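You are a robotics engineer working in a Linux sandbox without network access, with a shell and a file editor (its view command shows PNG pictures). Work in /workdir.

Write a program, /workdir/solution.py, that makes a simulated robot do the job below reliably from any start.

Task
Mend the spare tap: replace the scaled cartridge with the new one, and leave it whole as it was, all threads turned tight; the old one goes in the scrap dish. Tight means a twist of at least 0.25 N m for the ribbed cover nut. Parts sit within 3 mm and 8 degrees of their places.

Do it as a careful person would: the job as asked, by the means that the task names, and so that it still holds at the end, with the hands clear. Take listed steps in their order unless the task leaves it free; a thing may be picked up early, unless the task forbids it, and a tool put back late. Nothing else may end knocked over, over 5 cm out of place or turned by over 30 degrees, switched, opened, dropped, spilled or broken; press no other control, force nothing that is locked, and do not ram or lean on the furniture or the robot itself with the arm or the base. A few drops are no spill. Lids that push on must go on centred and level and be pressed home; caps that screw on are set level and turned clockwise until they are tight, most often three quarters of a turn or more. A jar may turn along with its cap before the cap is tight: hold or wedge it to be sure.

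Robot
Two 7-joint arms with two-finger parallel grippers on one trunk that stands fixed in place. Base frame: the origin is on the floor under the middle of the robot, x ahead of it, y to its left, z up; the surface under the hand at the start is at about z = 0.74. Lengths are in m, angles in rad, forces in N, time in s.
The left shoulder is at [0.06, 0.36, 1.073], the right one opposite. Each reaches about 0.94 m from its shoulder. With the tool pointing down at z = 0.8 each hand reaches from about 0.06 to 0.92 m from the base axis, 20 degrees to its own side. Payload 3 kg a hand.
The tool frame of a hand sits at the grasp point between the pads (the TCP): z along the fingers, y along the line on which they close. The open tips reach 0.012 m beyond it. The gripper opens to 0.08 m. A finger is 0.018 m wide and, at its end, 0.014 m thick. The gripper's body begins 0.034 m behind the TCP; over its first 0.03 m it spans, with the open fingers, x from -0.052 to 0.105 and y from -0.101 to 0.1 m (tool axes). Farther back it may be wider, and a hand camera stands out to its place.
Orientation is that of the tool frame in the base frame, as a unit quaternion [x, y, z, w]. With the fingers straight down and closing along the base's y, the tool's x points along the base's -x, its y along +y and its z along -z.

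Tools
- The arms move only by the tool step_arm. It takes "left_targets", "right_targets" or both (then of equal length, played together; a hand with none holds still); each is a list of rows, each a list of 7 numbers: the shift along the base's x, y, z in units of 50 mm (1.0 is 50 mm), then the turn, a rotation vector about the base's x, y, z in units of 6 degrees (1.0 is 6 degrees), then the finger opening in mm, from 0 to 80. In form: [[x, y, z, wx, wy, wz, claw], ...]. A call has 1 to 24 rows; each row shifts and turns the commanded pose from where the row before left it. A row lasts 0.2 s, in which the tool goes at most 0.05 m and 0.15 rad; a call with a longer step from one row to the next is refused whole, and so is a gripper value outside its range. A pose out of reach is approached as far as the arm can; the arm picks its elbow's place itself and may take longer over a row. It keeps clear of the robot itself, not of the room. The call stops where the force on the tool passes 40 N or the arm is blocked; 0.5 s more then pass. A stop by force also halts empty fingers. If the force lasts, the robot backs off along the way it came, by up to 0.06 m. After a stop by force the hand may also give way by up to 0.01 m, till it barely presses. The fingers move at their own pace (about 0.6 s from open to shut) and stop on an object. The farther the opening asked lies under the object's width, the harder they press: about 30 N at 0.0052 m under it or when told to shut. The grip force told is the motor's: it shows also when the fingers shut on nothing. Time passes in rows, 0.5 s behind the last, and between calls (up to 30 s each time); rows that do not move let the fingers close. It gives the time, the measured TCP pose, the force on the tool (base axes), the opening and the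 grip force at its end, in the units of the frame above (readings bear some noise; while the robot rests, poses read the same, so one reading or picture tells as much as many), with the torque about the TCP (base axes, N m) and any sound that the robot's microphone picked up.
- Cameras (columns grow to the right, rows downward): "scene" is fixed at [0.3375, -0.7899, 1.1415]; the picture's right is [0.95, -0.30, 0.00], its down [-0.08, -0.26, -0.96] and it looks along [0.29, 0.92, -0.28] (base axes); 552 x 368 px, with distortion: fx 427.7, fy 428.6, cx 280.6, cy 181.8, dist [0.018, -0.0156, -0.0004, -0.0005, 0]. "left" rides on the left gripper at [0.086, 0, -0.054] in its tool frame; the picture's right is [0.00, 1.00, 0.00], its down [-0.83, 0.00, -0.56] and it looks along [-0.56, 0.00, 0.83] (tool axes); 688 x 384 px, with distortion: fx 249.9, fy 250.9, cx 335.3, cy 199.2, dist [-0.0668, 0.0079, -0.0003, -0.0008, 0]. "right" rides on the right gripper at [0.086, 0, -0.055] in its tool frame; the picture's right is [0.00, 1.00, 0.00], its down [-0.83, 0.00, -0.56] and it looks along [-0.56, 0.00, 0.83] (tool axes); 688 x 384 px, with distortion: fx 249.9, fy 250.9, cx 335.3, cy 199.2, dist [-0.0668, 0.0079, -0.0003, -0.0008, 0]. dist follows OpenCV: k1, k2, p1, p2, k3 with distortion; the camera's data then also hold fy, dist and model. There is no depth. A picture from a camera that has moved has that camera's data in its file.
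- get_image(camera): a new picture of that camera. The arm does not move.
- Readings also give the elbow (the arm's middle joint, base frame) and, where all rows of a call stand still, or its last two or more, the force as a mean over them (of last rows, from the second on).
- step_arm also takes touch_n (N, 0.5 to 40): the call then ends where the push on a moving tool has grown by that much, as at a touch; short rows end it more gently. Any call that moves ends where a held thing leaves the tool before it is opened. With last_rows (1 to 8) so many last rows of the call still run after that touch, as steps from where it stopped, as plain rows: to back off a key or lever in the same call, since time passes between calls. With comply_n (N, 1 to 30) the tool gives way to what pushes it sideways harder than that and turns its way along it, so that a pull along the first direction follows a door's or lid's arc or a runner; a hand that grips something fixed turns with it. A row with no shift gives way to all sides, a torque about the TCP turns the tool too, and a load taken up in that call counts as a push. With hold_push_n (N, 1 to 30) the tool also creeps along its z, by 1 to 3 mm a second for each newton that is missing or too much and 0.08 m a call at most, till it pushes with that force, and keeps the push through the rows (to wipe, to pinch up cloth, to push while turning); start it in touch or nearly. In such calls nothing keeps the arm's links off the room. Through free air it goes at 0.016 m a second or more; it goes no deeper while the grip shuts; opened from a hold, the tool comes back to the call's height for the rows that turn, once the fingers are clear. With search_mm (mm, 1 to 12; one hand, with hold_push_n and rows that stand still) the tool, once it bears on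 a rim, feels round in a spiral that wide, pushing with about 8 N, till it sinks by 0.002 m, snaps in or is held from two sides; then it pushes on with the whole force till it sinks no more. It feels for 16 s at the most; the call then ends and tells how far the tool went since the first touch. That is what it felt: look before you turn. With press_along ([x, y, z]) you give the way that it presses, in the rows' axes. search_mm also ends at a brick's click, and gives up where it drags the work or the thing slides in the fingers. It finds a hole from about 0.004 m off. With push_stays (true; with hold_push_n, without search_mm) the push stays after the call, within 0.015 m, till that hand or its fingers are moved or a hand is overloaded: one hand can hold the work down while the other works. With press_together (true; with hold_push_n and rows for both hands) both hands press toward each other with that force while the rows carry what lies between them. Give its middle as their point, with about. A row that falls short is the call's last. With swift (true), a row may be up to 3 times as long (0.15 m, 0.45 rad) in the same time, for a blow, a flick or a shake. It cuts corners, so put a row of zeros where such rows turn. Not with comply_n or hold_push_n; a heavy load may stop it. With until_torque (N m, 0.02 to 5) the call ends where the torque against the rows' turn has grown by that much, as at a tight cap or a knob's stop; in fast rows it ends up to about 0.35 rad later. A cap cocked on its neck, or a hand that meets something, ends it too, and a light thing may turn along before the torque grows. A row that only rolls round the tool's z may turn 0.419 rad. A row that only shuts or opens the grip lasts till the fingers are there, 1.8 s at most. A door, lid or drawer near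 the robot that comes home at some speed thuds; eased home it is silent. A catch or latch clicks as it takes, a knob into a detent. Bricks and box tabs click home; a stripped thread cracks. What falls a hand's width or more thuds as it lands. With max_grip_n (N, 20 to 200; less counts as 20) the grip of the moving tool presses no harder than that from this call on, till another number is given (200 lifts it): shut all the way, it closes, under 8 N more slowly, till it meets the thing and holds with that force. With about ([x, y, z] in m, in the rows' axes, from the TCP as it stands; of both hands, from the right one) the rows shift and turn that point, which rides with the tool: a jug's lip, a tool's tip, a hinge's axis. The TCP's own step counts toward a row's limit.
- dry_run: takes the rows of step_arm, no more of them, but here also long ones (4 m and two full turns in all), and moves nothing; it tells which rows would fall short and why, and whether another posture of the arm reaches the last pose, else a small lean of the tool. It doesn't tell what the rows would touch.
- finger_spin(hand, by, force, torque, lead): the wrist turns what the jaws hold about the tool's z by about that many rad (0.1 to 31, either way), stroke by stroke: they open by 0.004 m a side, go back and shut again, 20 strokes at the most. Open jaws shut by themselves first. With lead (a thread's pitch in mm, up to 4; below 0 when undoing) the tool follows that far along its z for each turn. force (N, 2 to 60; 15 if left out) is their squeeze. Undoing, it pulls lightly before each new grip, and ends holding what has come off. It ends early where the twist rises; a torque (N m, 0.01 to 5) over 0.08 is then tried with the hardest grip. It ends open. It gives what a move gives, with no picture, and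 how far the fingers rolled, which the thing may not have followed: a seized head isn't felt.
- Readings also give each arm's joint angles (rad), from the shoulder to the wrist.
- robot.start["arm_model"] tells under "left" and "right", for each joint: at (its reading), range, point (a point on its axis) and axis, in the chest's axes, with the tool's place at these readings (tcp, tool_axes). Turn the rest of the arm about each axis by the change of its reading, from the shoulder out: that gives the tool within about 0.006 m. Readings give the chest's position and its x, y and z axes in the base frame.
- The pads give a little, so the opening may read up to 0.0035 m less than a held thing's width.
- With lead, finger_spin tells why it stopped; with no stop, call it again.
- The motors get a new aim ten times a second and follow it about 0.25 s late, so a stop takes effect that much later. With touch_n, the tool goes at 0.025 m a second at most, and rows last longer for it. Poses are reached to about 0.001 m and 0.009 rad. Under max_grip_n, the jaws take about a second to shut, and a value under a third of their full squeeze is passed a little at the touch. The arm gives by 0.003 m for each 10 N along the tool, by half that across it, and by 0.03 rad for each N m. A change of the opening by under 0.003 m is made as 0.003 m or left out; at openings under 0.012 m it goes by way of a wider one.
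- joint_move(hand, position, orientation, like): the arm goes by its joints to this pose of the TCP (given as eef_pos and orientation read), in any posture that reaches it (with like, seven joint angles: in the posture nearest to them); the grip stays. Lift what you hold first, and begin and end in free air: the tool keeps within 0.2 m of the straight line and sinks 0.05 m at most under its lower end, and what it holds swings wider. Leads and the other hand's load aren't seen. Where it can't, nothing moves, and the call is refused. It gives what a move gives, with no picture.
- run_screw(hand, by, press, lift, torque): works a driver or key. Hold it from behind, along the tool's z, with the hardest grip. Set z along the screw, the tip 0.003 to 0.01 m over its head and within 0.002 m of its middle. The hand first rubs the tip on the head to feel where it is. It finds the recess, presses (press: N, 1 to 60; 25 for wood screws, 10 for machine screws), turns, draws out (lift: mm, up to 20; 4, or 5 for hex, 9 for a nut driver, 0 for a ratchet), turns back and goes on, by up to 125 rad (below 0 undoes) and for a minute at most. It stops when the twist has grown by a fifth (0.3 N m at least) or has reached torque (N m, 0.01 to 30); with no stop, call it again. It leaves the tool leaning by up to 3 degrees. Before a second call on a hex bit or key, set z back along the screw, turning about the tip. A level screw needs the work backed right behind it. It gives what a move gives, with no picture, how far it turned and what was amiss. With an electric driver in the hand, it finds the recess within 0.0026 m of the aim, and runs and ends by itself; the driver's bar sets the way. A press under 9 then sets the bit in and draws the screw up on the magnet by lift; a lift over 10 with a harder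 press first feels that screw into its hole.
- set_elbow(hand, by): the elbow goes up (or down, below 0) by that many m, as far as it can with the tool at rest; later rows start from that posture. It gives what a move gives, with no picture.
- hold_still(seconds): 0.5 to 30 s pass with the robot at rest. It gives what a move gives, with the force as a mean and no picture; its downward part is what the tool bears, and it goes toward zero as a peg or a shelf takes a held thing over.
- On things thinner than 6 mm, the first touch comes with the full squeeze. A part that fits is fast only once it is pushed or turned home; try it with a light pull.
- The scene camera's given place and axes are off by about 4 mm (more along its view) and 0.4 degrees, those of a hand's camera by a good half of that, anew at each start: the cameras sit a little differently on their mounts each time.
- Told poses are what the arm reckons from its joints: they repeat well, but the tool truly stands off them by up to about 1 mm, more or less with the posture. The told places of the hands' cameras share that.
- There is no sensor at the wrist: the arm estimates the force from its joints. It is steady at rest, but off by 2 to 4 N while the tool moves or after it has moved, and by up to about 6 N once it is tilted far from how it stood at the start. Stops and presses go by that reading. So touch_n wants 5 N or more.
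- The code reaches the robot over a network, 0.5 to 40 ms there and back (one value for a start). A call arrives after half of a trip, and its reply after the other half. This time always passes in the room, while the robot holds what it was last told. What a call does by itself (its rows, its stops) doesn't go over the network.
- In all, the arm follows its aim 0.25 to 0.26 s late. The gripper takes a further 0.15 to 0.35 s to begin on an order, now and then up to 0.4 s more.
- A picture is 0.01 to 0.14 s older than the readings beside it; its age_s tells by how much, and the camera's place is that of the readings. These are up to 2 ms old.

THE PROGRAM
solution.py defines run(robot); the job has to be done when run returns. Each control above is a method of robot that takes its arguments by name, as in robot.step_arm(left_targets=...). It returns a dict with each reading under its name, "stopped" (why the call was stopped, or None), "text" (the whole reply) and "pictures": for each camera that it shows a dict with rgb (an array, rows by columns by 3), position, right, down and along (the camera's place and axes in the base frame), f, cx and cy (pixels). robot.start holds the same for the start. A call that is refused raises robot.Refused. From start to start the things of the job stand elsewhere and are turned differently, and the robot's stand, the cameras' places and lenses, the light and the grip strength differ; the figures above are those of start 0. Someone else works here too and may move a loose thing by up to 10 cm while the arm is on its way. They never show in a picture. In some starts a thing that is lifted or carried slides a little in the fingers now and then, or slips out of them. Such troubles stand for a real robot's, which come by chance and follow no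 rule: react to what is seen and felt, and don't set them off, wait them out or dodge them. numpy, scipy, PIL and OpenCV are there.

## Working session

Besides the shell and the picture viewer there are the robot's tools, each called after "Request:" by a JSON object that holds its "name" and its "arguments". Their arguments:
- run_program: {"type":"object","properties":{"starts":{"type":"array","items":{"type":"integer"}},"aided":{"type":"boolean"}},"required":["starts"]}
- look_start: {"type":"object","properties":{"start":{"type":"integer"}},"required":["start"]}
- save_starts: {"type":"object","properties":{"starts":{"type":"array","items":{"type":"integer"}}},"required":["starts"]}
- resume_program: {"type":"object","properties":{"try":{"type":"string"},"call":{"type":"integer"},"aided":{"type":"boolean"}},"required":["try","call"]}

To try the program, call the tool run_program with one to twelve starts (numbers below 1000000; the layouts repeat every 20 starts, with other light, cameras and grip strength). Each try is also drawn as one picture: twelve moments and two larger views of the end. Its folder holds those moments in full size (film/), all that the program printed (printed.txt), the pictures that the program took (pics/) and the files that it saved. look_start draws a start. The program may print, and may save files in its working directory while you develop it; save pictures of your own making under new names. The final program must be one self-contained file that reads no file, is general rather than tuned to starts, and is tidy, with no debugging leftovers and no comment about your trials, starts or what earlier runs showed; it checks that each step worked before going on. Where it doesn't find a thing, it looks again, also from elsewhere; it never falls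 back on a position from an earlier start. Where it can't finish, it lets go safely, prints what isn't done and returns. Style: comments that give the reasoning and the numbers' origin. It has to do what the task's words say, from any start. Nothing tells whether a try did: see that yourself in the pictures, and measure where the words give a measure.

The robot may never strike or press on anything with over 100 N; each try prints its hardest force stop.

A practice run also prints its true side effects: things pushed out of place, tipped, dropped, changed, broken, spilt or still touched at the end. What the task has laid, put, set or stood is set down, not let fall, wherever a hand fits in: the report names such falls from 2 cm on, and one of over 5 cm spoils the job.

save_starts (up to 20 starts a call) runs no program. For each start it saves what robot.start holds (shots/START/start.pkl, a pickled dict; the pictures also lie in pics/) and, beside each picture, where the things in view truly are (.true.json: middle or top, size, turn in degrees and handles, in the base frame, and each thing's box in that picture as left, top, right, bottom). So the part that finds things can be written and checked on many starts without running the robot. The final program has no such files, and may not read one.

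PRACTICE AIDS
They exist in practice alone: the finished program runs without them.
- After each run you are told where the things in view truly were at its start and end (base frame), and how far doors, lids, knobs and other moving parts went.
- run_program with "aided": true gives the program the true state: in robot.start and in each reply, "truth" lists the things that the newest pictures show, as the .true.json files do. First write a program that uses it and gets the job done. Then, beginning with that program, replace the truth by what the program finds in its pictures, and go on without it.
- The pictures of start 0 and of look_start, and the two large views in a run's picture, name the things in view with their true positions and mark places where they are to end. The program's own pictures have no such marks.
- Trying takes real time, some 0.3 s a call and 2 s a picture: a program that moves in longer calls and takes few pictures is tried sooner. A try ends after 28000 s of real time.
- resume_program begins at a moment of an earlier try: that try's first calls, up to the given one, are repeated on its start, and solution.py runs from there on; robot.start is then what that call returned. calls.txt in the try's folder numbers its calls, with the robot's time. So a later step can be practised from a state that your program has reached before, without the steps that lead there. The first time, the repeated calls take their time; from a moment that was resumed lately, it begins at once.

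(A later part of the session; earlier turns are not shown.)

View /workdir/runs/044_start218/film.png

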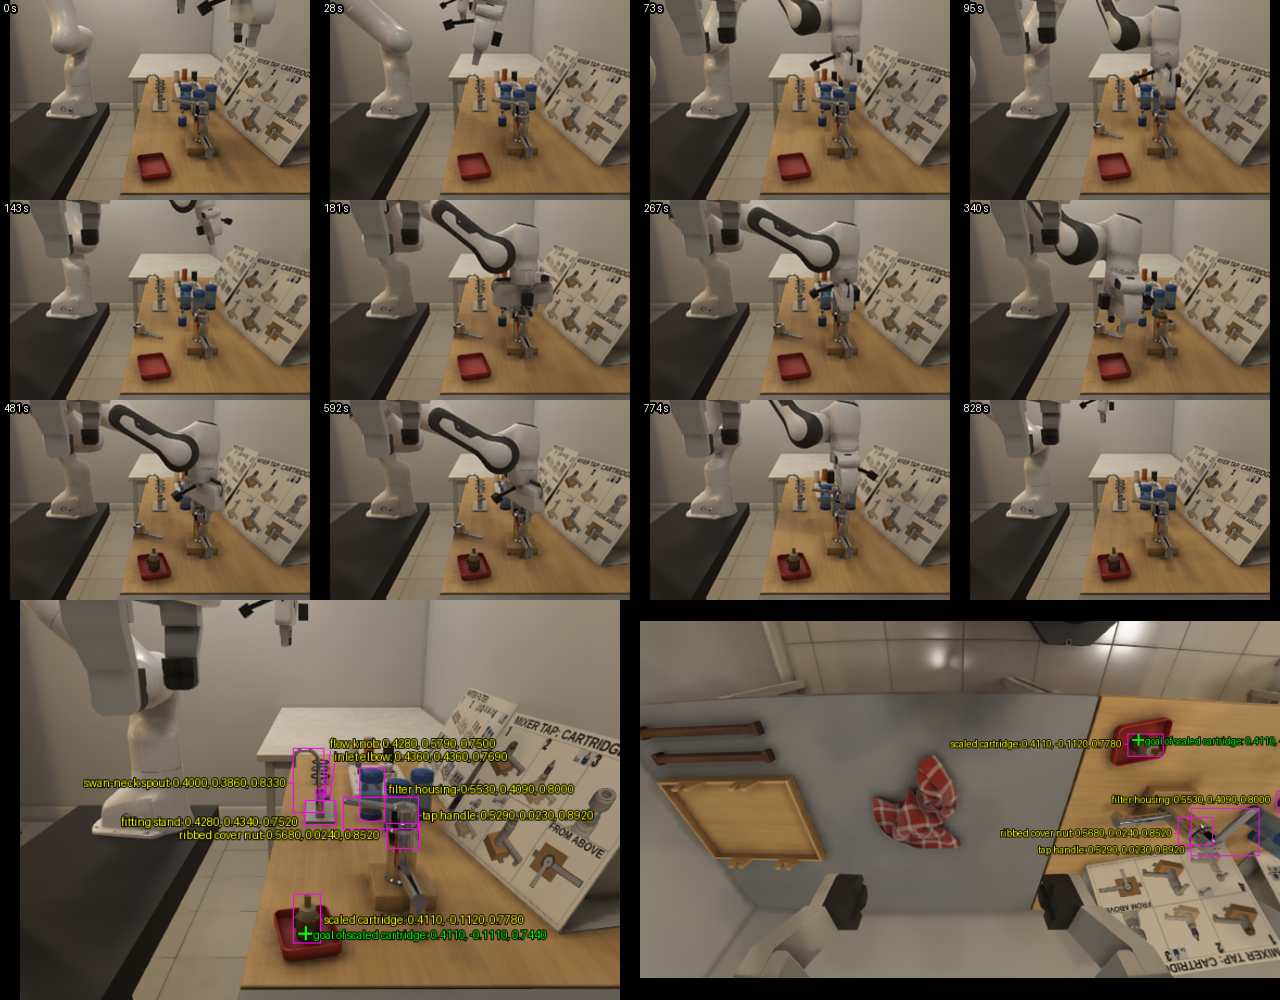

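Request:
{"name": "run_program", "arguments": {"starts": [220,221,222,223,224,225,226,227,228,229]}}

```text
start 220: the program ran to its end; ended at 639 s after 399 calls; force stops 0; side effects: none; picture: runs/045_start220/film.png
truly, at the start (base frame, m): new cartridge middle [0.637, 0.151, 0.774], turned -74.0 degrees; ribbed cover nut middle [0.618, -0.076, 0.852], turned -90.0 degrees; tap handle middle [0.579, -0.076, 0.892], turned -90.0 degrees; scrap dish top [0.588, -0.225, 0.744], turned 74.0 degrees; swan-neck spout middle [0.45, 0.286, 0.833], turned -90.0 degrees; filter housing middle [0.653, 0.219, 0.8], turned 90.0 degrees; filter housing middle [0.603, 0.309, 0.8], turned 90.0 degrees; inlet elbow middle [0.486, 0.336, 0.769], turned -90.0 degrees; filter housing middle [0.723, 0.309, 0.8], turned 90.0 degrees; scrap dish middle [0.588, -0.225, 0.751], turned -106.0 degrees; fitting stand middle [0.478, 0.334, 0.752], turned -90.0 degrees; vent stopper middle [0.478, 0.384, 0.764], turned -90.0 degrees
truly, at the end (base frame, m): new cartridge middle [0.616, -0.076, 0.859], turned -89.0 degrees; ribbed cover nut middle [0.618, -0.076, 0.852], turned 149.0 degrees; tap handle middle [0.579, -0.076, 0.892], turned -90.0 degrees; scaled cartridge middle [0.575, -0.224, 0.778], turned -90.0 degrees; scrap dish top [0.588, -0.225, 0.744], turned 74.0 degrees; swan-neck spout middle [0.45, 0.286, 0.833], turned -90.0 degrees; vent stopper middle [0.478, 0.384, 0.764], turned -90.0 degrees; flow knob middle [0.478, 0.479, 0.75], turned 90.0 degrees; sealing ring middle [0.478, 0.616, 0.758], turned 90.0 degrees; inlet elbow middle [0.486, 0.336, 0.769], turned -90.0 degrees
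The cover nut stands a twist of 0.45 N m.
The tap is mended.

start 221: the program ran to its end; ended at 649 s after 430 calls; force stops 0; side effects: none; picture: runs/045_start221/film.png
truly, at the start (base frame, m): new cartridge middle [0.566, 0.173, 0.774], turned -93.0 degrees; ribbed cover nut middle [0.468, 0.074, 0.852], turned -90.0 degrees; tap handle middle [0.429, 0.074, 0.892], turned -90.0 degrees; scrap dish top [0.324, 0.173, 0.744], turned 143.0 degrees; filter housing middle [0.573, 0.459, 0.8], turned 90.0 degrees; filter housing middle [0.503, 0.369, 0.8], turned 90.0 degrees; filter housing middle [0.453, 0.459, 0.8], turned 90.0 degrees; swan-neck spout middle [0.3, 0.436, 0.833], turned -90.0 degrees
truly, at the end (base frame, m): ribbed cover nut middle [0.468, 0.074, 0.852], turned 103.0 degrees; tap handle middle [0.429, 0.074, 0.892], turned -90.0 degrees; scaled cartridge middle [0.322, 0.175, 0.778], turned -95.0 degrees; scrap dish top [0.324, 0.173, 0.744], turned 143.0 degrees; swan-neck spout middle [0.3, 0.436, 0.833], turned -90.0 degrees; filter housing middle [0.453, 0.459, 0.8], turned 90.0 degrees; filter housing middle [0.503, 0.369, 0.8], turned 90.0 degrees; red tea towel middle [0.478, -0.514, 0.763], its own corners [[0.444, -0.43, 0.741], [0.386, -0.519, 0.742], [0.445, -0.635, 0.754], [0.613, -0.434, 0.741]], 19% lying open; filter housing middle [0.573, 0.459, 0.8], turned 90.0 degrees
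The new cartridge could not be taken where it had been seen.
The cover nut stands a twist of 0.79 N m.
The tap is mended.

start 222: the program ran to its end; ended at 616 s after 388 calls; force stops 0; side effects: none; picture: runs/045_start222/film.png
truly, at the start (base frame, m): new cartridge middle [0.286, 0.084, 0.774], turned -57.0 degrees; ribbed cover nut middle [0.468, 0.074, 0.852], turned -90.0 degrees; tap handle middle [0.429, 0.074, 0.892], turned -90.0 degrees; scrap dish top [0.374, -0.054, 0.744], turned 109.0 degrees; filter housing middle [0.503, 0.369, 0.8], turned 90.0 degrees; filter housing middle [0.573, 0.459, 0.8], turned 90.0 degrees; leaflet middle [0.751, 0.104, 0.873], turned -92.0 degrees; filter housing middle [0.453, 0.459, 0.8], turned 90.0 degrees; scrap dish middle [0.374, -0.054, 0.751], turned -71.0 degrees; swan-neck spout middle [0.3, 0.436, 0.833], turned -90.0 degrees
truly, at the end (base frame, m): ribbed cover nut middle [0.468, 0.074, 0.852], turned -128.0 degrees; tap handle middle [0.429, 0.073, 0.892], turned -89.0 degrees; scaled cartridge middle [0.374, -0.051, 0.778], turned -143.0 degrees; scrap dish top [0.374, -0.054, 0.744], turned 109.0 degrees; swan-neck spout middle [0.3, 0.436, 0.833], turned -90.0 degrees; filter housing middle [0.453, 0.459, 0.8], turned 90.0 degrees; filter housing middle [0.503, 0.369, 0.8], turned 90.0 degrees; red tea towel middle [0.478, -0.514, 0.763], its own corners [[0.444, -0.43, 0.741], [0.385, -0.519, 0.742], [0.445, -0.635, 0.754], [0.613, -0.434, 0.741]], 19% lying open; filter housing middle [0.573, 0.459, 0.8], turned 90.0 degrees
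The cover nut stands a twist of 0.36 N m.
The tap is mended.

start 223: the program ran to its end; ended at 599 s after 379 calls; force stops 0; side effects: none; picture: runs/045_start223/film.png
truly, at the start (base frame, m): new cartridge middle [0.383, 0.121, 0.774], turned 32.0 degrees; ribbed cover nut middle [0.468, -0.076, 0.852], turned -90.0 degrees; tap handle middle [0.429, -0.076, 0.892], turned -90.0 degrees; scrap dish top [0.343, -0.226, 0.744], turned 101.0 degrees; filter housing middle [0.503, 0.219, 0.8], turned 90.0 degrees; scrap dish middle [0.343, -0.226, 0.751], turned -79.0 degrees; swan-neck spout middle [0.3, 0.286, 0.833], turned -90.0 degrees; filter housing middle [0.453, 0.309, 0.8], turned 90.0 degrees; filter housing middle [0.573, 0.309, 0.8], turned 90.0 degrees; leaflet middle [0.726, -0.048, 0.873], turned -77.0 degrees
truly, at the end (base frame, m): new cartridge middle [0.466, -0.076, 0.859], turned -89.0 degrees; ribbed cover nut middle [0.468, -0.076, 0.852], turned 88.0 degrees; tap handle middle [0.429, -0.076, 0.892], turned -89.0 degrees; scaled cartridge middle [0.341, -0.227, 0.778], turned -125.0 degrees; scrap dish top [0.343, -0.226, 0.744], turned 101.0 degrees; swan-neck spout middle [0.3, 0.286, 0.833], turned -90.0 degrees; vent stopper middle [0.328, 0.384, 0.764], turned -90.0 degrees; flow knob middle [0.328, 0.479, 0.75], turned 90.0 degrees; filter housing middle [0.453, 0.309, 0.8], turned 90.0 degrees; sealing ring middle [0.328, 0.616, 0.758], turned 90.0 degrees; inlet elbow middle [0.336, 0.336, 0.769], turned -90.0 degrees; fitting stand middle [0.328, 0.334, 0.752], turned -90.0 degrees; red tea towel middle [0.478, -0.664, 0.763], its own corners [[0.444, -0.58, 0.741], [0.385, -0.669, 0.742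], [0.445, -0.785, 0.754], [0.613, -0.584, 0.741]], 19% lying open; sealing ring middle [0.328, 0.704, 0.758], turned 90.0 degrees; filter housing middle [0.573, 0.309, 0.8], turned 90.0 degrees
The cover nut stands a twist of 0.64 N m.
The tap is mended.

start 224: the program ran to its end; ended at 711 s after 423 calls; force stops 0; side effects: none; picture: runs/045_start224/film.png
truly, at the start (base frame, m): new cartridge middle [0.61, -0.088, 0.774], turned 40.0 degrees; ribbed cover nut middle [0.468, -0.026, 0.852], turned -90.0 degrees; tap handle middle [0.429, -0.026, 0.892], turned -90.0 degrees; scrap dish top [0.339, -0.123, 0.744], turned -102.0 degrees; filter housing middle [0.503, 0.269, 0.8], turned 90.0 degrees; filter housing middle [0.573, 0.359, 0.8], turned 90.0 degrees; filter housing middle [0.453, 0.359, 0.8], turned 90.0 degrees; swan-neck spout middle [0.3, 0.336, 0.833], turned -90.0 degrees; leaflet middle [0.785, -0.027, 0.873], turned -87.0 degrees
truly, at the end (base frame, m): new cartridge middle [0.466, -0.026, 0.859], turned -88.0 degrees; ribbed cover nut middle [0.468, -0.026, 0.852], turned -167.0 degrees; tap handle middle [0.429, -0.025, 0.892], turned -91.0 degrees; scaled cartridge middle [0.339, -0.126, 0.778], turned -50.0 degrees; scrap dish top [0.339, -0.123, 0.744], turned -102.0 degrees; swan-neck spout middle [0.3, 0.336, 0.833], turned -90.0 degrees; filter housing middle [0.453, 0.359, 0.8], turned 90.0 degrees; vent stopper middle [0.328, 0.434, 0.764], turned -90.0 degrees; inlet elbow middle [0.336, 0.386, 0.769], turned -90.0 degrees; flow knob middle [0.328, 0.529, 0.75], turned 90.0 degrees; fitting stand middle [0.328, 0.384, 0.752], turned -90.0 degrees; red tea towel middle [0.478, -0.614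, 0.763], its own corners [[0.444, -0.53, 0.741], [0.386, -0.619, 0.742], [0.445, -0.735, 0.754], [0.613, -0.534, 0.741]], 19% lying open; sealing ring middle [0.328, 0.666, 0.758], turned 90.0 degrees; filter housing middle [0.573, 0.359, 0.8], turned 90.0 degrees; filter housing middle [0.503, 0.269, 0.8], turned 90.0 degrees
The cover nut could not be taken where it had been seen.
The cover nut stands a twist of 0.69 N m.
The tap is mended.

start 225: the program ran to its end; ended at 691 s after 448 calls; force stops 1, the hardest at 40 N; side effects: none; picture: runs/045_start225/film.png
truly, at the start (base frame, m): new cartridge middle [0.569, 0.125, 0.774], turned 126.0 degrees; ribbed cover nut middle [0.518, -0.026, 0.852], turned -90.0 degrees; tap handle middle [0.479, -0.026, 0.892], turned -90.0 degrees; scrap dish top [0.44, -0.17, 0.744], turned 95.0 degrees; filter housing middle [0.553, 0.269, 0.8], turned 90.0 degrees; filter housing middle [0.503, 0.359, 0.8], turned 90.0 degrees; filter housing middle [0.623, 0.359, 0.8], turned 90.0 degrees; swan-neck spout middle [0.35, 0.336, 0.833], turned -90.0 degrees; scrap dish middle [0.44, -0.17, 0.751], turned -85.0 degrees
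truly, at the end (base frame, m): ribbed cover nut middle [0.518, -0.026, 0.852], turned 3.0 degrees; tap handle middle [0.479, -0.026, 0.892], turned -89.0 degrees; scaled cartridge middle [0.439, -0.167, 0.778], turned -145.0 degrees; scrap dish top [0.44, -0.17, 0.744], turned 95.0 degrees; swan-neck spout middle [0.35, 0.336, 0.833], turned -90.0 degrees; filter housing middle [0.503, 0.359, 0.8], turned 90.0 degrees; red tea towel middle [0.528, -0.614, 0.763], its own corners [[0.494, -0.53, 0.741], [0.436, -0.619, 0.742], [0.495, -0.735, 0.754], [0.663, -0.534, 0.741]], 19% lying open
The cover nut has slipped from the fingers.
The cover nut stands a twist of 0.72 N m.
The tap is mended.

start 226: the program ran to its end; ended at 1010 s after 642 calls; force stops 0; side effects: none; picture: runs/045_start226/film.png
truly, at the start (base frame, m): new cartridge middle [0.578, 0.025, 0.774], turned 161.0 degrees; ribbed cover nut middle [0.468, 0.074, 0.852], turned -90.0 degrees; tap handle middle [0.429, 0.074, 0.892], turned -90.0 degrees; scrap dish top [0.385, -0.072, 0.744], turned 94.0 degrees; filter housing middle [0.503, 0.369, 0.8], turned 90.0 degrees; filter housing middle [0.573, 0.459, 0.8], turned 90.0 degrees; filter housing middle [0.453, 0.459, 0.8], turned 90.0 degrees; leaflet middle [0.765, 0.095, 0.873], turned -84.0 degrees; swan-neck spout middle [0.3, 0.436, 0.833], turned -90.0 degrees
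truly, at the end (base frame, m): new cartridge middle [0.466, 0.074, 0.859], turned -89.0 degrees; ribbed cover nut middle [0.468, 0.074, 0.852], turned -128.0 degrees; tap handle middle [0.377, 0.123, 0.757], turned 142.0 degrees; scaled cartridge middle [0.382, -0.069, 0.778], turned -128.0 degrees; scrap dish top [0.385, -0.072, 0.744], turned 94.0 degrees; swan-neck spout middle [0.3, 0.436, 0.833], turned -90.0 degrees; filter housing middle [0.453, 0.459, 0.8], turned 90.0 degrees; inlet elbow middle [0.336, 0.486, 0.769], turned -90.0 degrees; filter housing middle [0.503, 0.369, 0.8], turned 90.0 degrees; fitting stand middle [0.328, 0.484, 0.752], turned -90.0 degrees; red tea towel middle [0.478, -0.514, 0.763], its own corners [[0.444, -0.43, 0.741], [0.386, -0.519, 0.742], [0.445, -0.635, 0.754], [0.613, -0.434, 0.741]], 19% lying open; filter housing middle [0.573, 0.459, 0.8], turned 90.0 degrees; flow knob middle [0.328, 0.629, 0.75], turned 90.0 degrees
The cover nut has slipped from the fingers.
The cover nut stands a twist of 0.59 N m.
The handle has slipped from the fingers.
The hand did not get where it was sent.
The hand did not get where it was sent.
The hand did not get where it was sent.
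The hand did not get where it was sent.
The hand did not get where it was sent.
The hand did not get where it was sent.
The hand did not get where it was sent.
The hand did not get where it was sent.
The hand did not get where it was sent.
The hand did not get where it was sent.
The hand did not get where it was sent.
The hand did not get where it was sent.
The hand did not get where it was sent.
Not done: press the handle on; see that no fall has upset the dish.

start 227: the program ran to its end; ended at 700 s after 469 calls; force stops 1, the hardest at 40 N; side effects: none; picture: runs/045_start227/film.png
truly, at the start (base frame, m): new cartridge middle [0.381, 0.079, 0.774], turned -109.0 degrees; ribbed cover nut middle [0.468, -0.126, 0.852], turned -90.0 degrees; tap handle middle [0.429, -0.126, 0.892], turned -90.0 degrees; scrap dish top [0.417, -0.269, 0.744], turned 63.0 degrees; swan-neck spout middle [0.3, 0.236, 0.833], turned -90.0 degrees; filter housing middle [0.503, 0.169, 0.8], turned 90.0 degrees; filter housing middle [0.453, 0.259, 0.8], turned 90.0 degrees; inlet elbow middle [0.336, 0.286, 0.769], turned -90.0 degrees
truly, at the end (base frame, m): new cartridge middle [0.467, -0.126, 0.859], turned -90.0 degrees; ribbed cover nut middle [0.468, -0.126, 0.852], turned -47.0 degrees; tap handle middle [0.429, -0.127, 0.892], turned -89.0 degrees; scaled cartridge middle [0.418, -0.268, 0.778], turned -166.0 degrees; scrap dish top [0.417, -0.269, 0.744], turned 63.0 degrees; sealing ring middle [0.328, 0.566, 0.758], turned 90.0 degrees; flow knob middle [0.328, 0.429, 0.75], turned 90.0 degrees; swan-neck spout middle [0.3, 0.24, 0.833], turned -95.0 degrees; vent stopper middle [0.328, 0.334, 0.764], turned -90.0 degrees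; sealing ring middle [0.328, 0.654, 0.758], turned 90.0 degrees; filter housing middle [0.453, 0.259, 0.8], turned 90.0 degrees; inlet elbow middle [0.336, 0.286, 0.769], turned -90.0 degrees; ring rest middle [0.328, 0.654, 0.748], turned -90.0 degrees
The cover nut stands a twist of 0.94 N m.
The tap is mended.

start 228: the program ran to its end; ended at 633 s after 402 calls; force stops 0; side effects: none; picture: runs/045_start228/film.png
truly, at the start (base frame, m): new cartridge middle [0.306, 0.135, 0.774], turned -70.0 degrees; ribbed cover nut middle [0.468, 0.024, 0.852], turned -90.0 degrees; tap handle middle [0.429, 0.024, 0.892], turned -90.0 degrees; scrap dish top [0.321, -0.018, 0.744], turned 74.0 degrees; filter housing middle [0.503, 0.319, 0.8], turned 90.0 degrees; filter housing middle [0.453, 0.409, 0.8], turned 90.0 degrees; swan-neck spout middle [0.3, 0.386, 0.833], turned -90.0 degrees; filter housing middle [0.573, 0.409, 0.8], turned 90.0 degrees; leaflet middle [0.736, 0.095, 0.873], turned -76.0 degrees; inlet elbow middle [0.336, 0.436, 0.769], turned -90.0 degrees; fitting stand middle [0.328, 0.434, 0.752], turned -90.0 degrees
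truly, at the end (base frame, m): ribbed cover nut middle [0.468, 0.024, 0.852], turned -111.0 degrees; tap handle middle [0.429, 0.022, 0.892], turned -87.0 degrees; scaled cartridge middle [0.318, -0.016, 0.778], turned -101.0 degrees; scrap dish top [0.321, -0.018, 0.744], turned 74.0 degrees; filter housing middle [0.453, 0.409, 0.8], turned 90.0 degrees; fitting stand middle [0.328, 0.434, 0.752], turned -90.0 degrees; red tea towel middle [0.478, -0.564, 0.763], its own corners [[0.444, -0.48, 0.741], [0.385, -0.569, 0.742], [0.445, -0.685, 0.754], [0.613, -0.484, 0.741]], 19% lying open; filter housing middle [0.503, 0.319, 0.8], turned 90.0 degrees; filter housing middle [0.573, 0.409, 0.8], turned 90.0 degrees
The cover nut could not be taken where it had been seen.
The cover nut stands a twist of 0.54 N m.
The tap is mended.

start 229: the program ran to its end; ended at 680 s after 446 calls; force stops 1, the hardest at 40 N; side effects: none; picture: runs/045_start229/film.png
truly, at the start (base frame, m): new cartridge middle [0.328, 0.042, 0.774], turned 45.0 degrees; ribbed cover nut middle [0.468, 0.074, 0.852], turned -90.0 degrees; tap handle middle [0.429, 0.074, 0.892], turned -90.0 degrees; scrap dish top [0.374, -0.077, 0.744], turned 106.0 degrees; filter housing middle [0.503, 0.369, 0.8], turned 90.0 degrees; filter housing middle [0.573, 0.459, 0.8], turned 90.0 degrees; filter housing middle [0.453, 0.459, 0.8], turned 90.0 degrees; swan-neck spout middle [0.3, 0.436, 0.833], turned -90.0 degrees; leaflet middle [0.723, 0.145, 0.873], turned -74.0 degrees
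truly, at the end (base frame, m): ribbed cover nut middle [0.468, 0.074, 0.852], turned -114.0 degrees; tap handle middle [0.429, 0.074, 0.892], turned -90.0 degrees; scaled cartridge middle [0.373, -0.074, 0.778], turned -129.0 degrees; scrap dish top [0.374, -0.077, 0.744], turned 106.0 degrees; swan-neck spout middle [0.3, 0.436, 0.833], turned -90.0 degrees; filter housing middle [0.453, 0.459, 0.8], turned 90.0 degrees; inlet elbow middle [0.336, 0.486, 0.769], turned -90.0 degrees; filter housing middle [0.503, 0.369, 0.8], turned 90.0 degrees; fitting stand middle [0.328, 0.484, 0.752], turned -90.0 degrees; red tea towel middle [0.478, -0.514, 0.763], its own corners [[0.444, -0.43, 0.741], [0.386, -0.519, 0.742], [0.445, -0.635, 0.754], [0.613, -0.434, 0.741]], 19% lying open; filter housing middle [0.573, 0.459, 0.8], turned 90.0 degrees; flow knob middle [0.328, 0.629, 0.75], turned 90.0 degrees
The cover nut stands a twist of 0.60 N m.
The tap is mended.
```

```bash
cd /workdir && ls runs/045_start226/ && cat runs/045_start226/printed.txt && wc -l runs/045_start226/calls.txt && tail -150 runs/045_start226/calls.txt | cut -c1-200
```

```text
calls.txt
film
film.png
pics
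printed.txt
solution.py
The cover nut has slipped from the fingers.
The cover nut stands a twist of 0.59 N m.
The handle has slipped from the fingers.
The hand did not get where it was sent.
The hand did not get where it was sent.
The hand did not get where it was sent.
The hand did not get where it was sent.
The hand did not get where it was sent.
The hand did not get where it was sent.
The hand did not get where it was sent.
The hand did not get where it was sent.
The hand did not get where it was sent.
The hand did not get where it was sent.
The hand did not get where it was sent.
The hand did not get where it was sent.
The hand did not get where it was sent.
Not done: press the handle on; see that no fall has upset the dish.
642 runs/045_start226/calls.txt
493 770.8 s step_arm
494 771.5 s step_arm
495 772.2 s step_arm
496 772.7 s dry_run
497 772.8 s dry_run
498 777.6 s step_arm
499 777.6 s get_image
500 777.8 s dry_run
501 777.8 s dry_run
502 779.9 s step_arm
503 780.0 s get_image
504 787.9 s dry_run
505 787.9 s dry_run
506 791.2 s step_arm
507 791.3 s get_image
508 796.0 s step_arm
509 797.1 s step_arm
510 797.8 s step_arm
511 798.5 s step_arm
512 799.0 s dry_run
513 799.1 s dry_run
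514 804.0 s step_arm
515 804.0 s get_image
516 804.2 s dry_run
517 804.2 s dry_run
518 806.3 s step_arm
519 806.4 s get_image
520 814.0 s dry_run
521 814.0 s dry_run
522 817.4 s step_arm
523 817.4 s get_image
524 821.7 s step_arm
525 822.9 s step_arm
526 823.6 s step_arm
527 824.3 s step_arm
528 824.8 s dry_run
529 824.8 s dry_run
530 829.5 s step_arm
531 829.5 s get_image
532 829.7 s dry_run
533 829.7 s dry_run
534 831.8 s step_arm
535 831.8 s get_image
536 839.4 s dry_run
537 839.5 s dry_run
538 842.8 s step_arm
539 842.8 s get_image
540 847.9 s step_arm
541 849.0 s step_arm
542 849.7 s step_arm
543 850.4 s step_arm
544 850.9 s dry_run
545 851.0 s dry_run
546 855.8 s step_arm
547 855.8 s get_image
548 856.0 s dry_run
549 856.0 s dry_run
550 858.2 s step_arm
551 858.2 s get_image
552 866.0 s dry_run
553 866.0 s dry_run
554 869.4 s step_arm
555 869.4 s get_image
556 873.7 s step_arm
557 874.8 s step_arm
558 875.5 s step_arm
559 876.3 s step_arm
560 876.8 s dry_run
561 876.8 s dry_run
562 881.4 s step_arm
563 881.5 s get_image
564 881.6 s dry_run
565 881.7 s dry_run
566 883.8 s step_arm
567 883.8 s get_image
568 891.8 s dry_run
569 891.8 s dry_run
570 895.3 s step_arm
571 895.3 s get_image
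572 900.4 s step_arm
573 901.5 s step_arm
574 902.2 s step_arm
575 902.9 s step_arm
576 903.4 s dry_run
577 903.5 s dry_run
578 908.2 s step_arm
579 908.3 s get_image
580 908.5 s dry_run
581 908.5 s dry_run
582 910.6 s step_arm
583 910.6 s get_image
584 918.1 s dry_run
585 918.1 s dry_run
586 921.4 s step_arm
587 921.4 s get_image
588 926.8 s step_arm
589 927.9 s step_arm
590 928.6 s step_arm
591 929.3 s step_arm
592 929.8 s dry_run
593 929.8 s dry_run
594 934.8 s step_arm
595 934.8 s get_image
596 935.0 s dry_run
597 935.0 s dry_run
598 937.1 s step_arm
599 937.1 s get_image
600 944.4 s dry_run
601 944.5 s dry_run
602 947.7 s step_arm
603 947.7 s get_image
604 952.5 s step_arm
605 953.6 s step_arm
606 954.3 s step_arm
607 955.0 s step_arm
608 955.5 s dry_run
609 955.5 s dry_run
610 960.4 s step_arm
611 960.4 s get_image
612 960.6 s dry_run
613 960.6 s dry_run
614 962.7 s step_arm
615 962.7 s get_image
616 970.0 s dry_run
617 970.0 s dry_run
618 973.4 s step_arm
619 973.4 s get_image
620 978.3 s step_arm
621 979.4 s step_arm
622 980.1 s step_arm
623 980.9 s step_arm
624 981.3 s dry_run
625 981.4 s dry_run
626 986.2 s step_arm
627 986.2 s get_image
628 986.4 s dry_run
629 986.4 s dry_run
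630 988.5 s step_arm
631 988.5 s get_image
632 995.6 s dry_run
633 995.6 s dry_run
634 999.0 s step_arm
635 999.0 s get_image
636 1003.3 s step_arm
637 1004.4 s step_arm
638 1005.1 s step_arm
639 1005.9 s step_arm
640 1006.8 s step_arm
641 1006.8 s dry_run
642 1010.3 s step_arm
```

```bash
cd /workdir && cat src/e_arm.py
```

```text
# ---------------------------------------------------------------- an arm

class Slipped(Exception):
    """The part has left the fingers."""


class Blocked(Exception):
    """The hand met something or didn't get where it was sent."""


class Missing(Exception):
    """A part is nowhere to be seen."""


def stance(point, yaw, tilt=0.0):
    """A hand pose as five numbers: the TCP, the heading, and the lean about the closing line (above 0: camera up).
    The heading isn't wrapped, so it also tells how far the wrist is wound."""
    return np.array([*point, yaw, tilt], float)


def tool(where):
    return Pose(rot('z', where[3]) @ rot('y', where[4]) @ DOWN, where[:3])


def as_stance(pose, near):
    """The stance of a tool pose, with the heading that is nearest to near."""
    yaw = near + wrap(heading(pose.axes[:, 1]) - 90 - near)
    lean = rot('z', -yaw) @ pose.axes @ DOWN
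    return stance(pose.origin, yaw, np.degrees(np.arctan2(lean[0, 2], lean[2, 2])))


def raised(where, by):
    return where + (0, 0, by, 0, 0)


def drawn_back(where, by):
    return where - (*(by * tool(where).axes[:, 2]), 0, 0)


def legs(start, waypoints):
    """The straight pieces of a way, without those that lead nowhere."""
    pairs = list(zip([start, *waypoints], waypoints))
    return [(a, b) for a, b in pairs if abs(b - a).max() > 1e-6] or pairs[-1:]


def between(start, goal, step, turn):
    """Stances from after start up to goal, at most step metres and turn degrees apart."""
    change = goal - start
    count = int(np.ceil(max(np.linalg.norm(change[:3]) / step, np.hypot(*change[3:]) / turn, 1e-6)))
    return [start + change * (k + 1) / count for k in range(count)]


class Arm:
    """One arm. Both share the newest readings."""

    def __init__(self, robot, name, readings):
        self.robot, self.name, self.readings = robot, name, readings
        self.side = 1 if name == 'left' else -1
        self.shoulder = np.array([0.06, 0.36 * self.side, 1.073])
        self.camera = Camera()
        self.claw = min(self.opening * 1000, 80)  # the opening asked for, in mm
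        self.width = None                         # the opening on the part that is held
        self.aim = self.pose                      # the pose last commanded
        self.heard = ''
        self.posture = list(self.reading('joint angles'))

    def reading(self, name):
        return self.readings[f'{self.name}_{name}']

    @property
    def pose(self):
        return Pose(Rotation.from_quat(self.reading('orientation')).as_matrix(), self.reading('eef_pos'))

    @property
    def opening(self):
        return self.reading('opening')

    @property
    def height(self):
        return self.reading('eef_pos')[2]

    @property
    def here(self):
        """The present stance. The wrist's two rolling joints tell which full turn the heading is in."""
        joints = self.reading('joint angles')
        wrist = self.side * np.degrees(joints[6] + joints[4] * np.cos(joints[5]))
        return as_stance(self.pose, heading(self.pose.origin - self.shoulder) + wrist)

    def short_of(self, where):
        return np.linalg.norm(self.pose.origin - where[:3])

    def easy_yaw(self, point):
        """The heading at which the last joint is in the middle of its range (-209 to 119 degrees)."""
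        return heading(point[:3] - self.shoulder) - 45 * self.side

    def stance_for(self, pose):
        return as_stance(pose, self.easy_yaw(pose.origin))

    def strain(self, where):
        """Below 1 where the arm should reach this stance; the lower, the easier. By the arm's model the last joint
        turns 164 degrees either way, and the wrist, 0.207 m behind the TCP, gets 0.23 to 0.8 m from the shoulder."""
        span = np.linalg.norm(drawn_back(where, 0.207)[:3] - self.shoulder)
        return max(abs(where[3] - self.easy_yaw(where)) / 150, (span - 0.5) / 0.3, (0.5 - span) / 0.27)

    def rows(self, start, stances):
        """Rows for step_arm, in its units of 50 mm and 6 degrees."""
        rows = []
        for pose in map(tool, stances):
            turn = Rotation.from_matrix(pose.axes @ start.axes.T).as_rotvec(degrees=True)
            rows.append([float(x) for x in (*(pose.origin - start.origin) / 0.05, *turn / 6, self.claw)])
            start = pose
        return rows

    def manages(self, waypoints):
        """Whether a dry run gets through this way, in steps so long that a way there and back fits into 24 rows."""
        rows = self.rows(self.pose, [s for a, b in legs(self.here, waypoints) for s in between(a, b, 0.3, 40)])
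        try:
            return 'fall short' not in self.robot.dry_run(**{f'{self.name}_targets': rows})['text']
        except self.robot.Refused:
            return False

    def note(self, reply):
        """Takes in a reply. Fingers that have closed by more than the pads give (3.5 mm) have lost their part."""
        self.readings.update(reply)
        self.heard += ''.join(line for line in reply['text'].split('\n') if line.startswith('heard'))
        if self.width and self.opening < self.width - 0.004:
            self.width = None
            raise Slipped()
        return reply

    def play(self, rows, **options):
        """Runs rows, 24 a call; tells why they were stopped, or None."""
        for first in range(0, len(rows), 24):
            reply = self.note(self.robot.step_arm(**{f'{self.name}_targets': rows[first:first + 24]}, **options))
            if reply['stopped'] or 'hold_push_n' in options:
                self.aim = self.pose
                return reply['stopped']
        return None

    def move(self, *waypoints, step=0.04, pressing=False, **options):
        """Goes through waypoints, 7.5 degrees a row at most (8.6 are allowed), and waits a row at each corner so as
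        not to cut it. In free air the way starts from the measured pose, so errors don't add up; while pressing it
        starts from the last aim, so the push is kept."""
        start = self.aim if pressing else self.pose
        stances = [s for a, b in legs(as_stance(start, self.here[3]), waypoints)
                   for s in between(a, b, step, 7.5) + [b]]
        self.aim = tool(waypoints[-1])
        first, *rest = self.rows(start, stances[:-1])
        # A hand that has fallen short may be rolled out of every stance; the first row is split to make that good.
        count = int(np.linalg.norm(first[3:6]) * 6 / 8.5) + 1
        return self.play([[x / count for x in first[:6]] + [self.claw]] * count + rest, **options)

    def go(self, *waypoints, **options):
        """A move that must arrive. One that starts from a push falls short by the arm's give and is made good."""
        stopped = self.move(*waypoints, **options)
        if not stopped and self.short_of(waypoints[-1]) > 0.004:
            stopped = self.move(waypoints[-1], **options)
        if stopped or self.short_of(waypoints[-1]) > 0.01:
            raise Blocked()

    def settle(self, where, **options):
        """Goes there and trims what the arm is off, to half a millimetre: the fits leave 1.5 mm of play."""
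        self.go(where, **options)
        for _ in range(3):
            off = self.here - where
            if np.linalg.norm(off[:3]) < 0.0005 and np.hypot(*off[3:]) < 0.5:
                break
            self.go(where)

    def lower(self, where, push=6.0):
        """Goes towards where at 1 cm a second, so that the lag of 0.25 s adds only 5 N to a touch; tells whether
        there was one. The push is just above the error of the force's estimate."""
        return bool(self.move(where, step=0.002, touch_n=push))

    def stand(self, count=1, **options):
        return self.play([[0.0] * 6 + [self.claw]] * count, **options)

    def turn(self, degrees, **options):
        """Turns about the vertical, 2 degrees a row, and waits for the arm to follow."""
        count = int(np.ceil(abs(degrees) / 2))
        self.aim = Pose(rot('z', degrees) @ self.aim.axes, self.aim.origin)
        self.play([[0.0] * 5 + [degrees / count / 6, self.claw]] * count + [[0.0] * 6 + [self.claw]] * 3, **options)

    def unwind(self):
        """Rises clear of everything and goes by the joints into the posture that the arm began with."""
        here = self.here
        self.move(raised(here, PARKED - here[2]))
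        goal = tool(stance(at(here, PARKED), self.easy_yaw(here)))
        self.note(self.robot.joint_move(hand=self.name, position=goal.origin.tolist(), like=self.posture,
                                        orientation=Rotation.from_matrix(goal.axes).as_quat().tolist()))

    def follow(self, way, step):
        """Goes the way that this function plans from the present stance, unwinding first if the joints call for it."""
        if not self.manages(way()):
            self.unwind()
        self.go(*way(), step=step)

    def open(self, millimetres):
        self.claw, self.width = float(min(millimetres, 80)), None
        self.stand()

    def grip(self, width):
        """Shuts the fingers; tells whether they hold something of this width (the pads give up to 3.5 mm, and a
        rib or a key adds 3)."""
        self.claw = 0.0
        self.stand()
        self.width = self.opening if -0.004 < self.opening - width < 0.005 else None
        return self.width is not None

    def look(self):
        reply = self.note(self.robot.get_image(camera=self.name))
        return View(reply['pictures'][self.name], self.camera, self.pose, self.opening)
```

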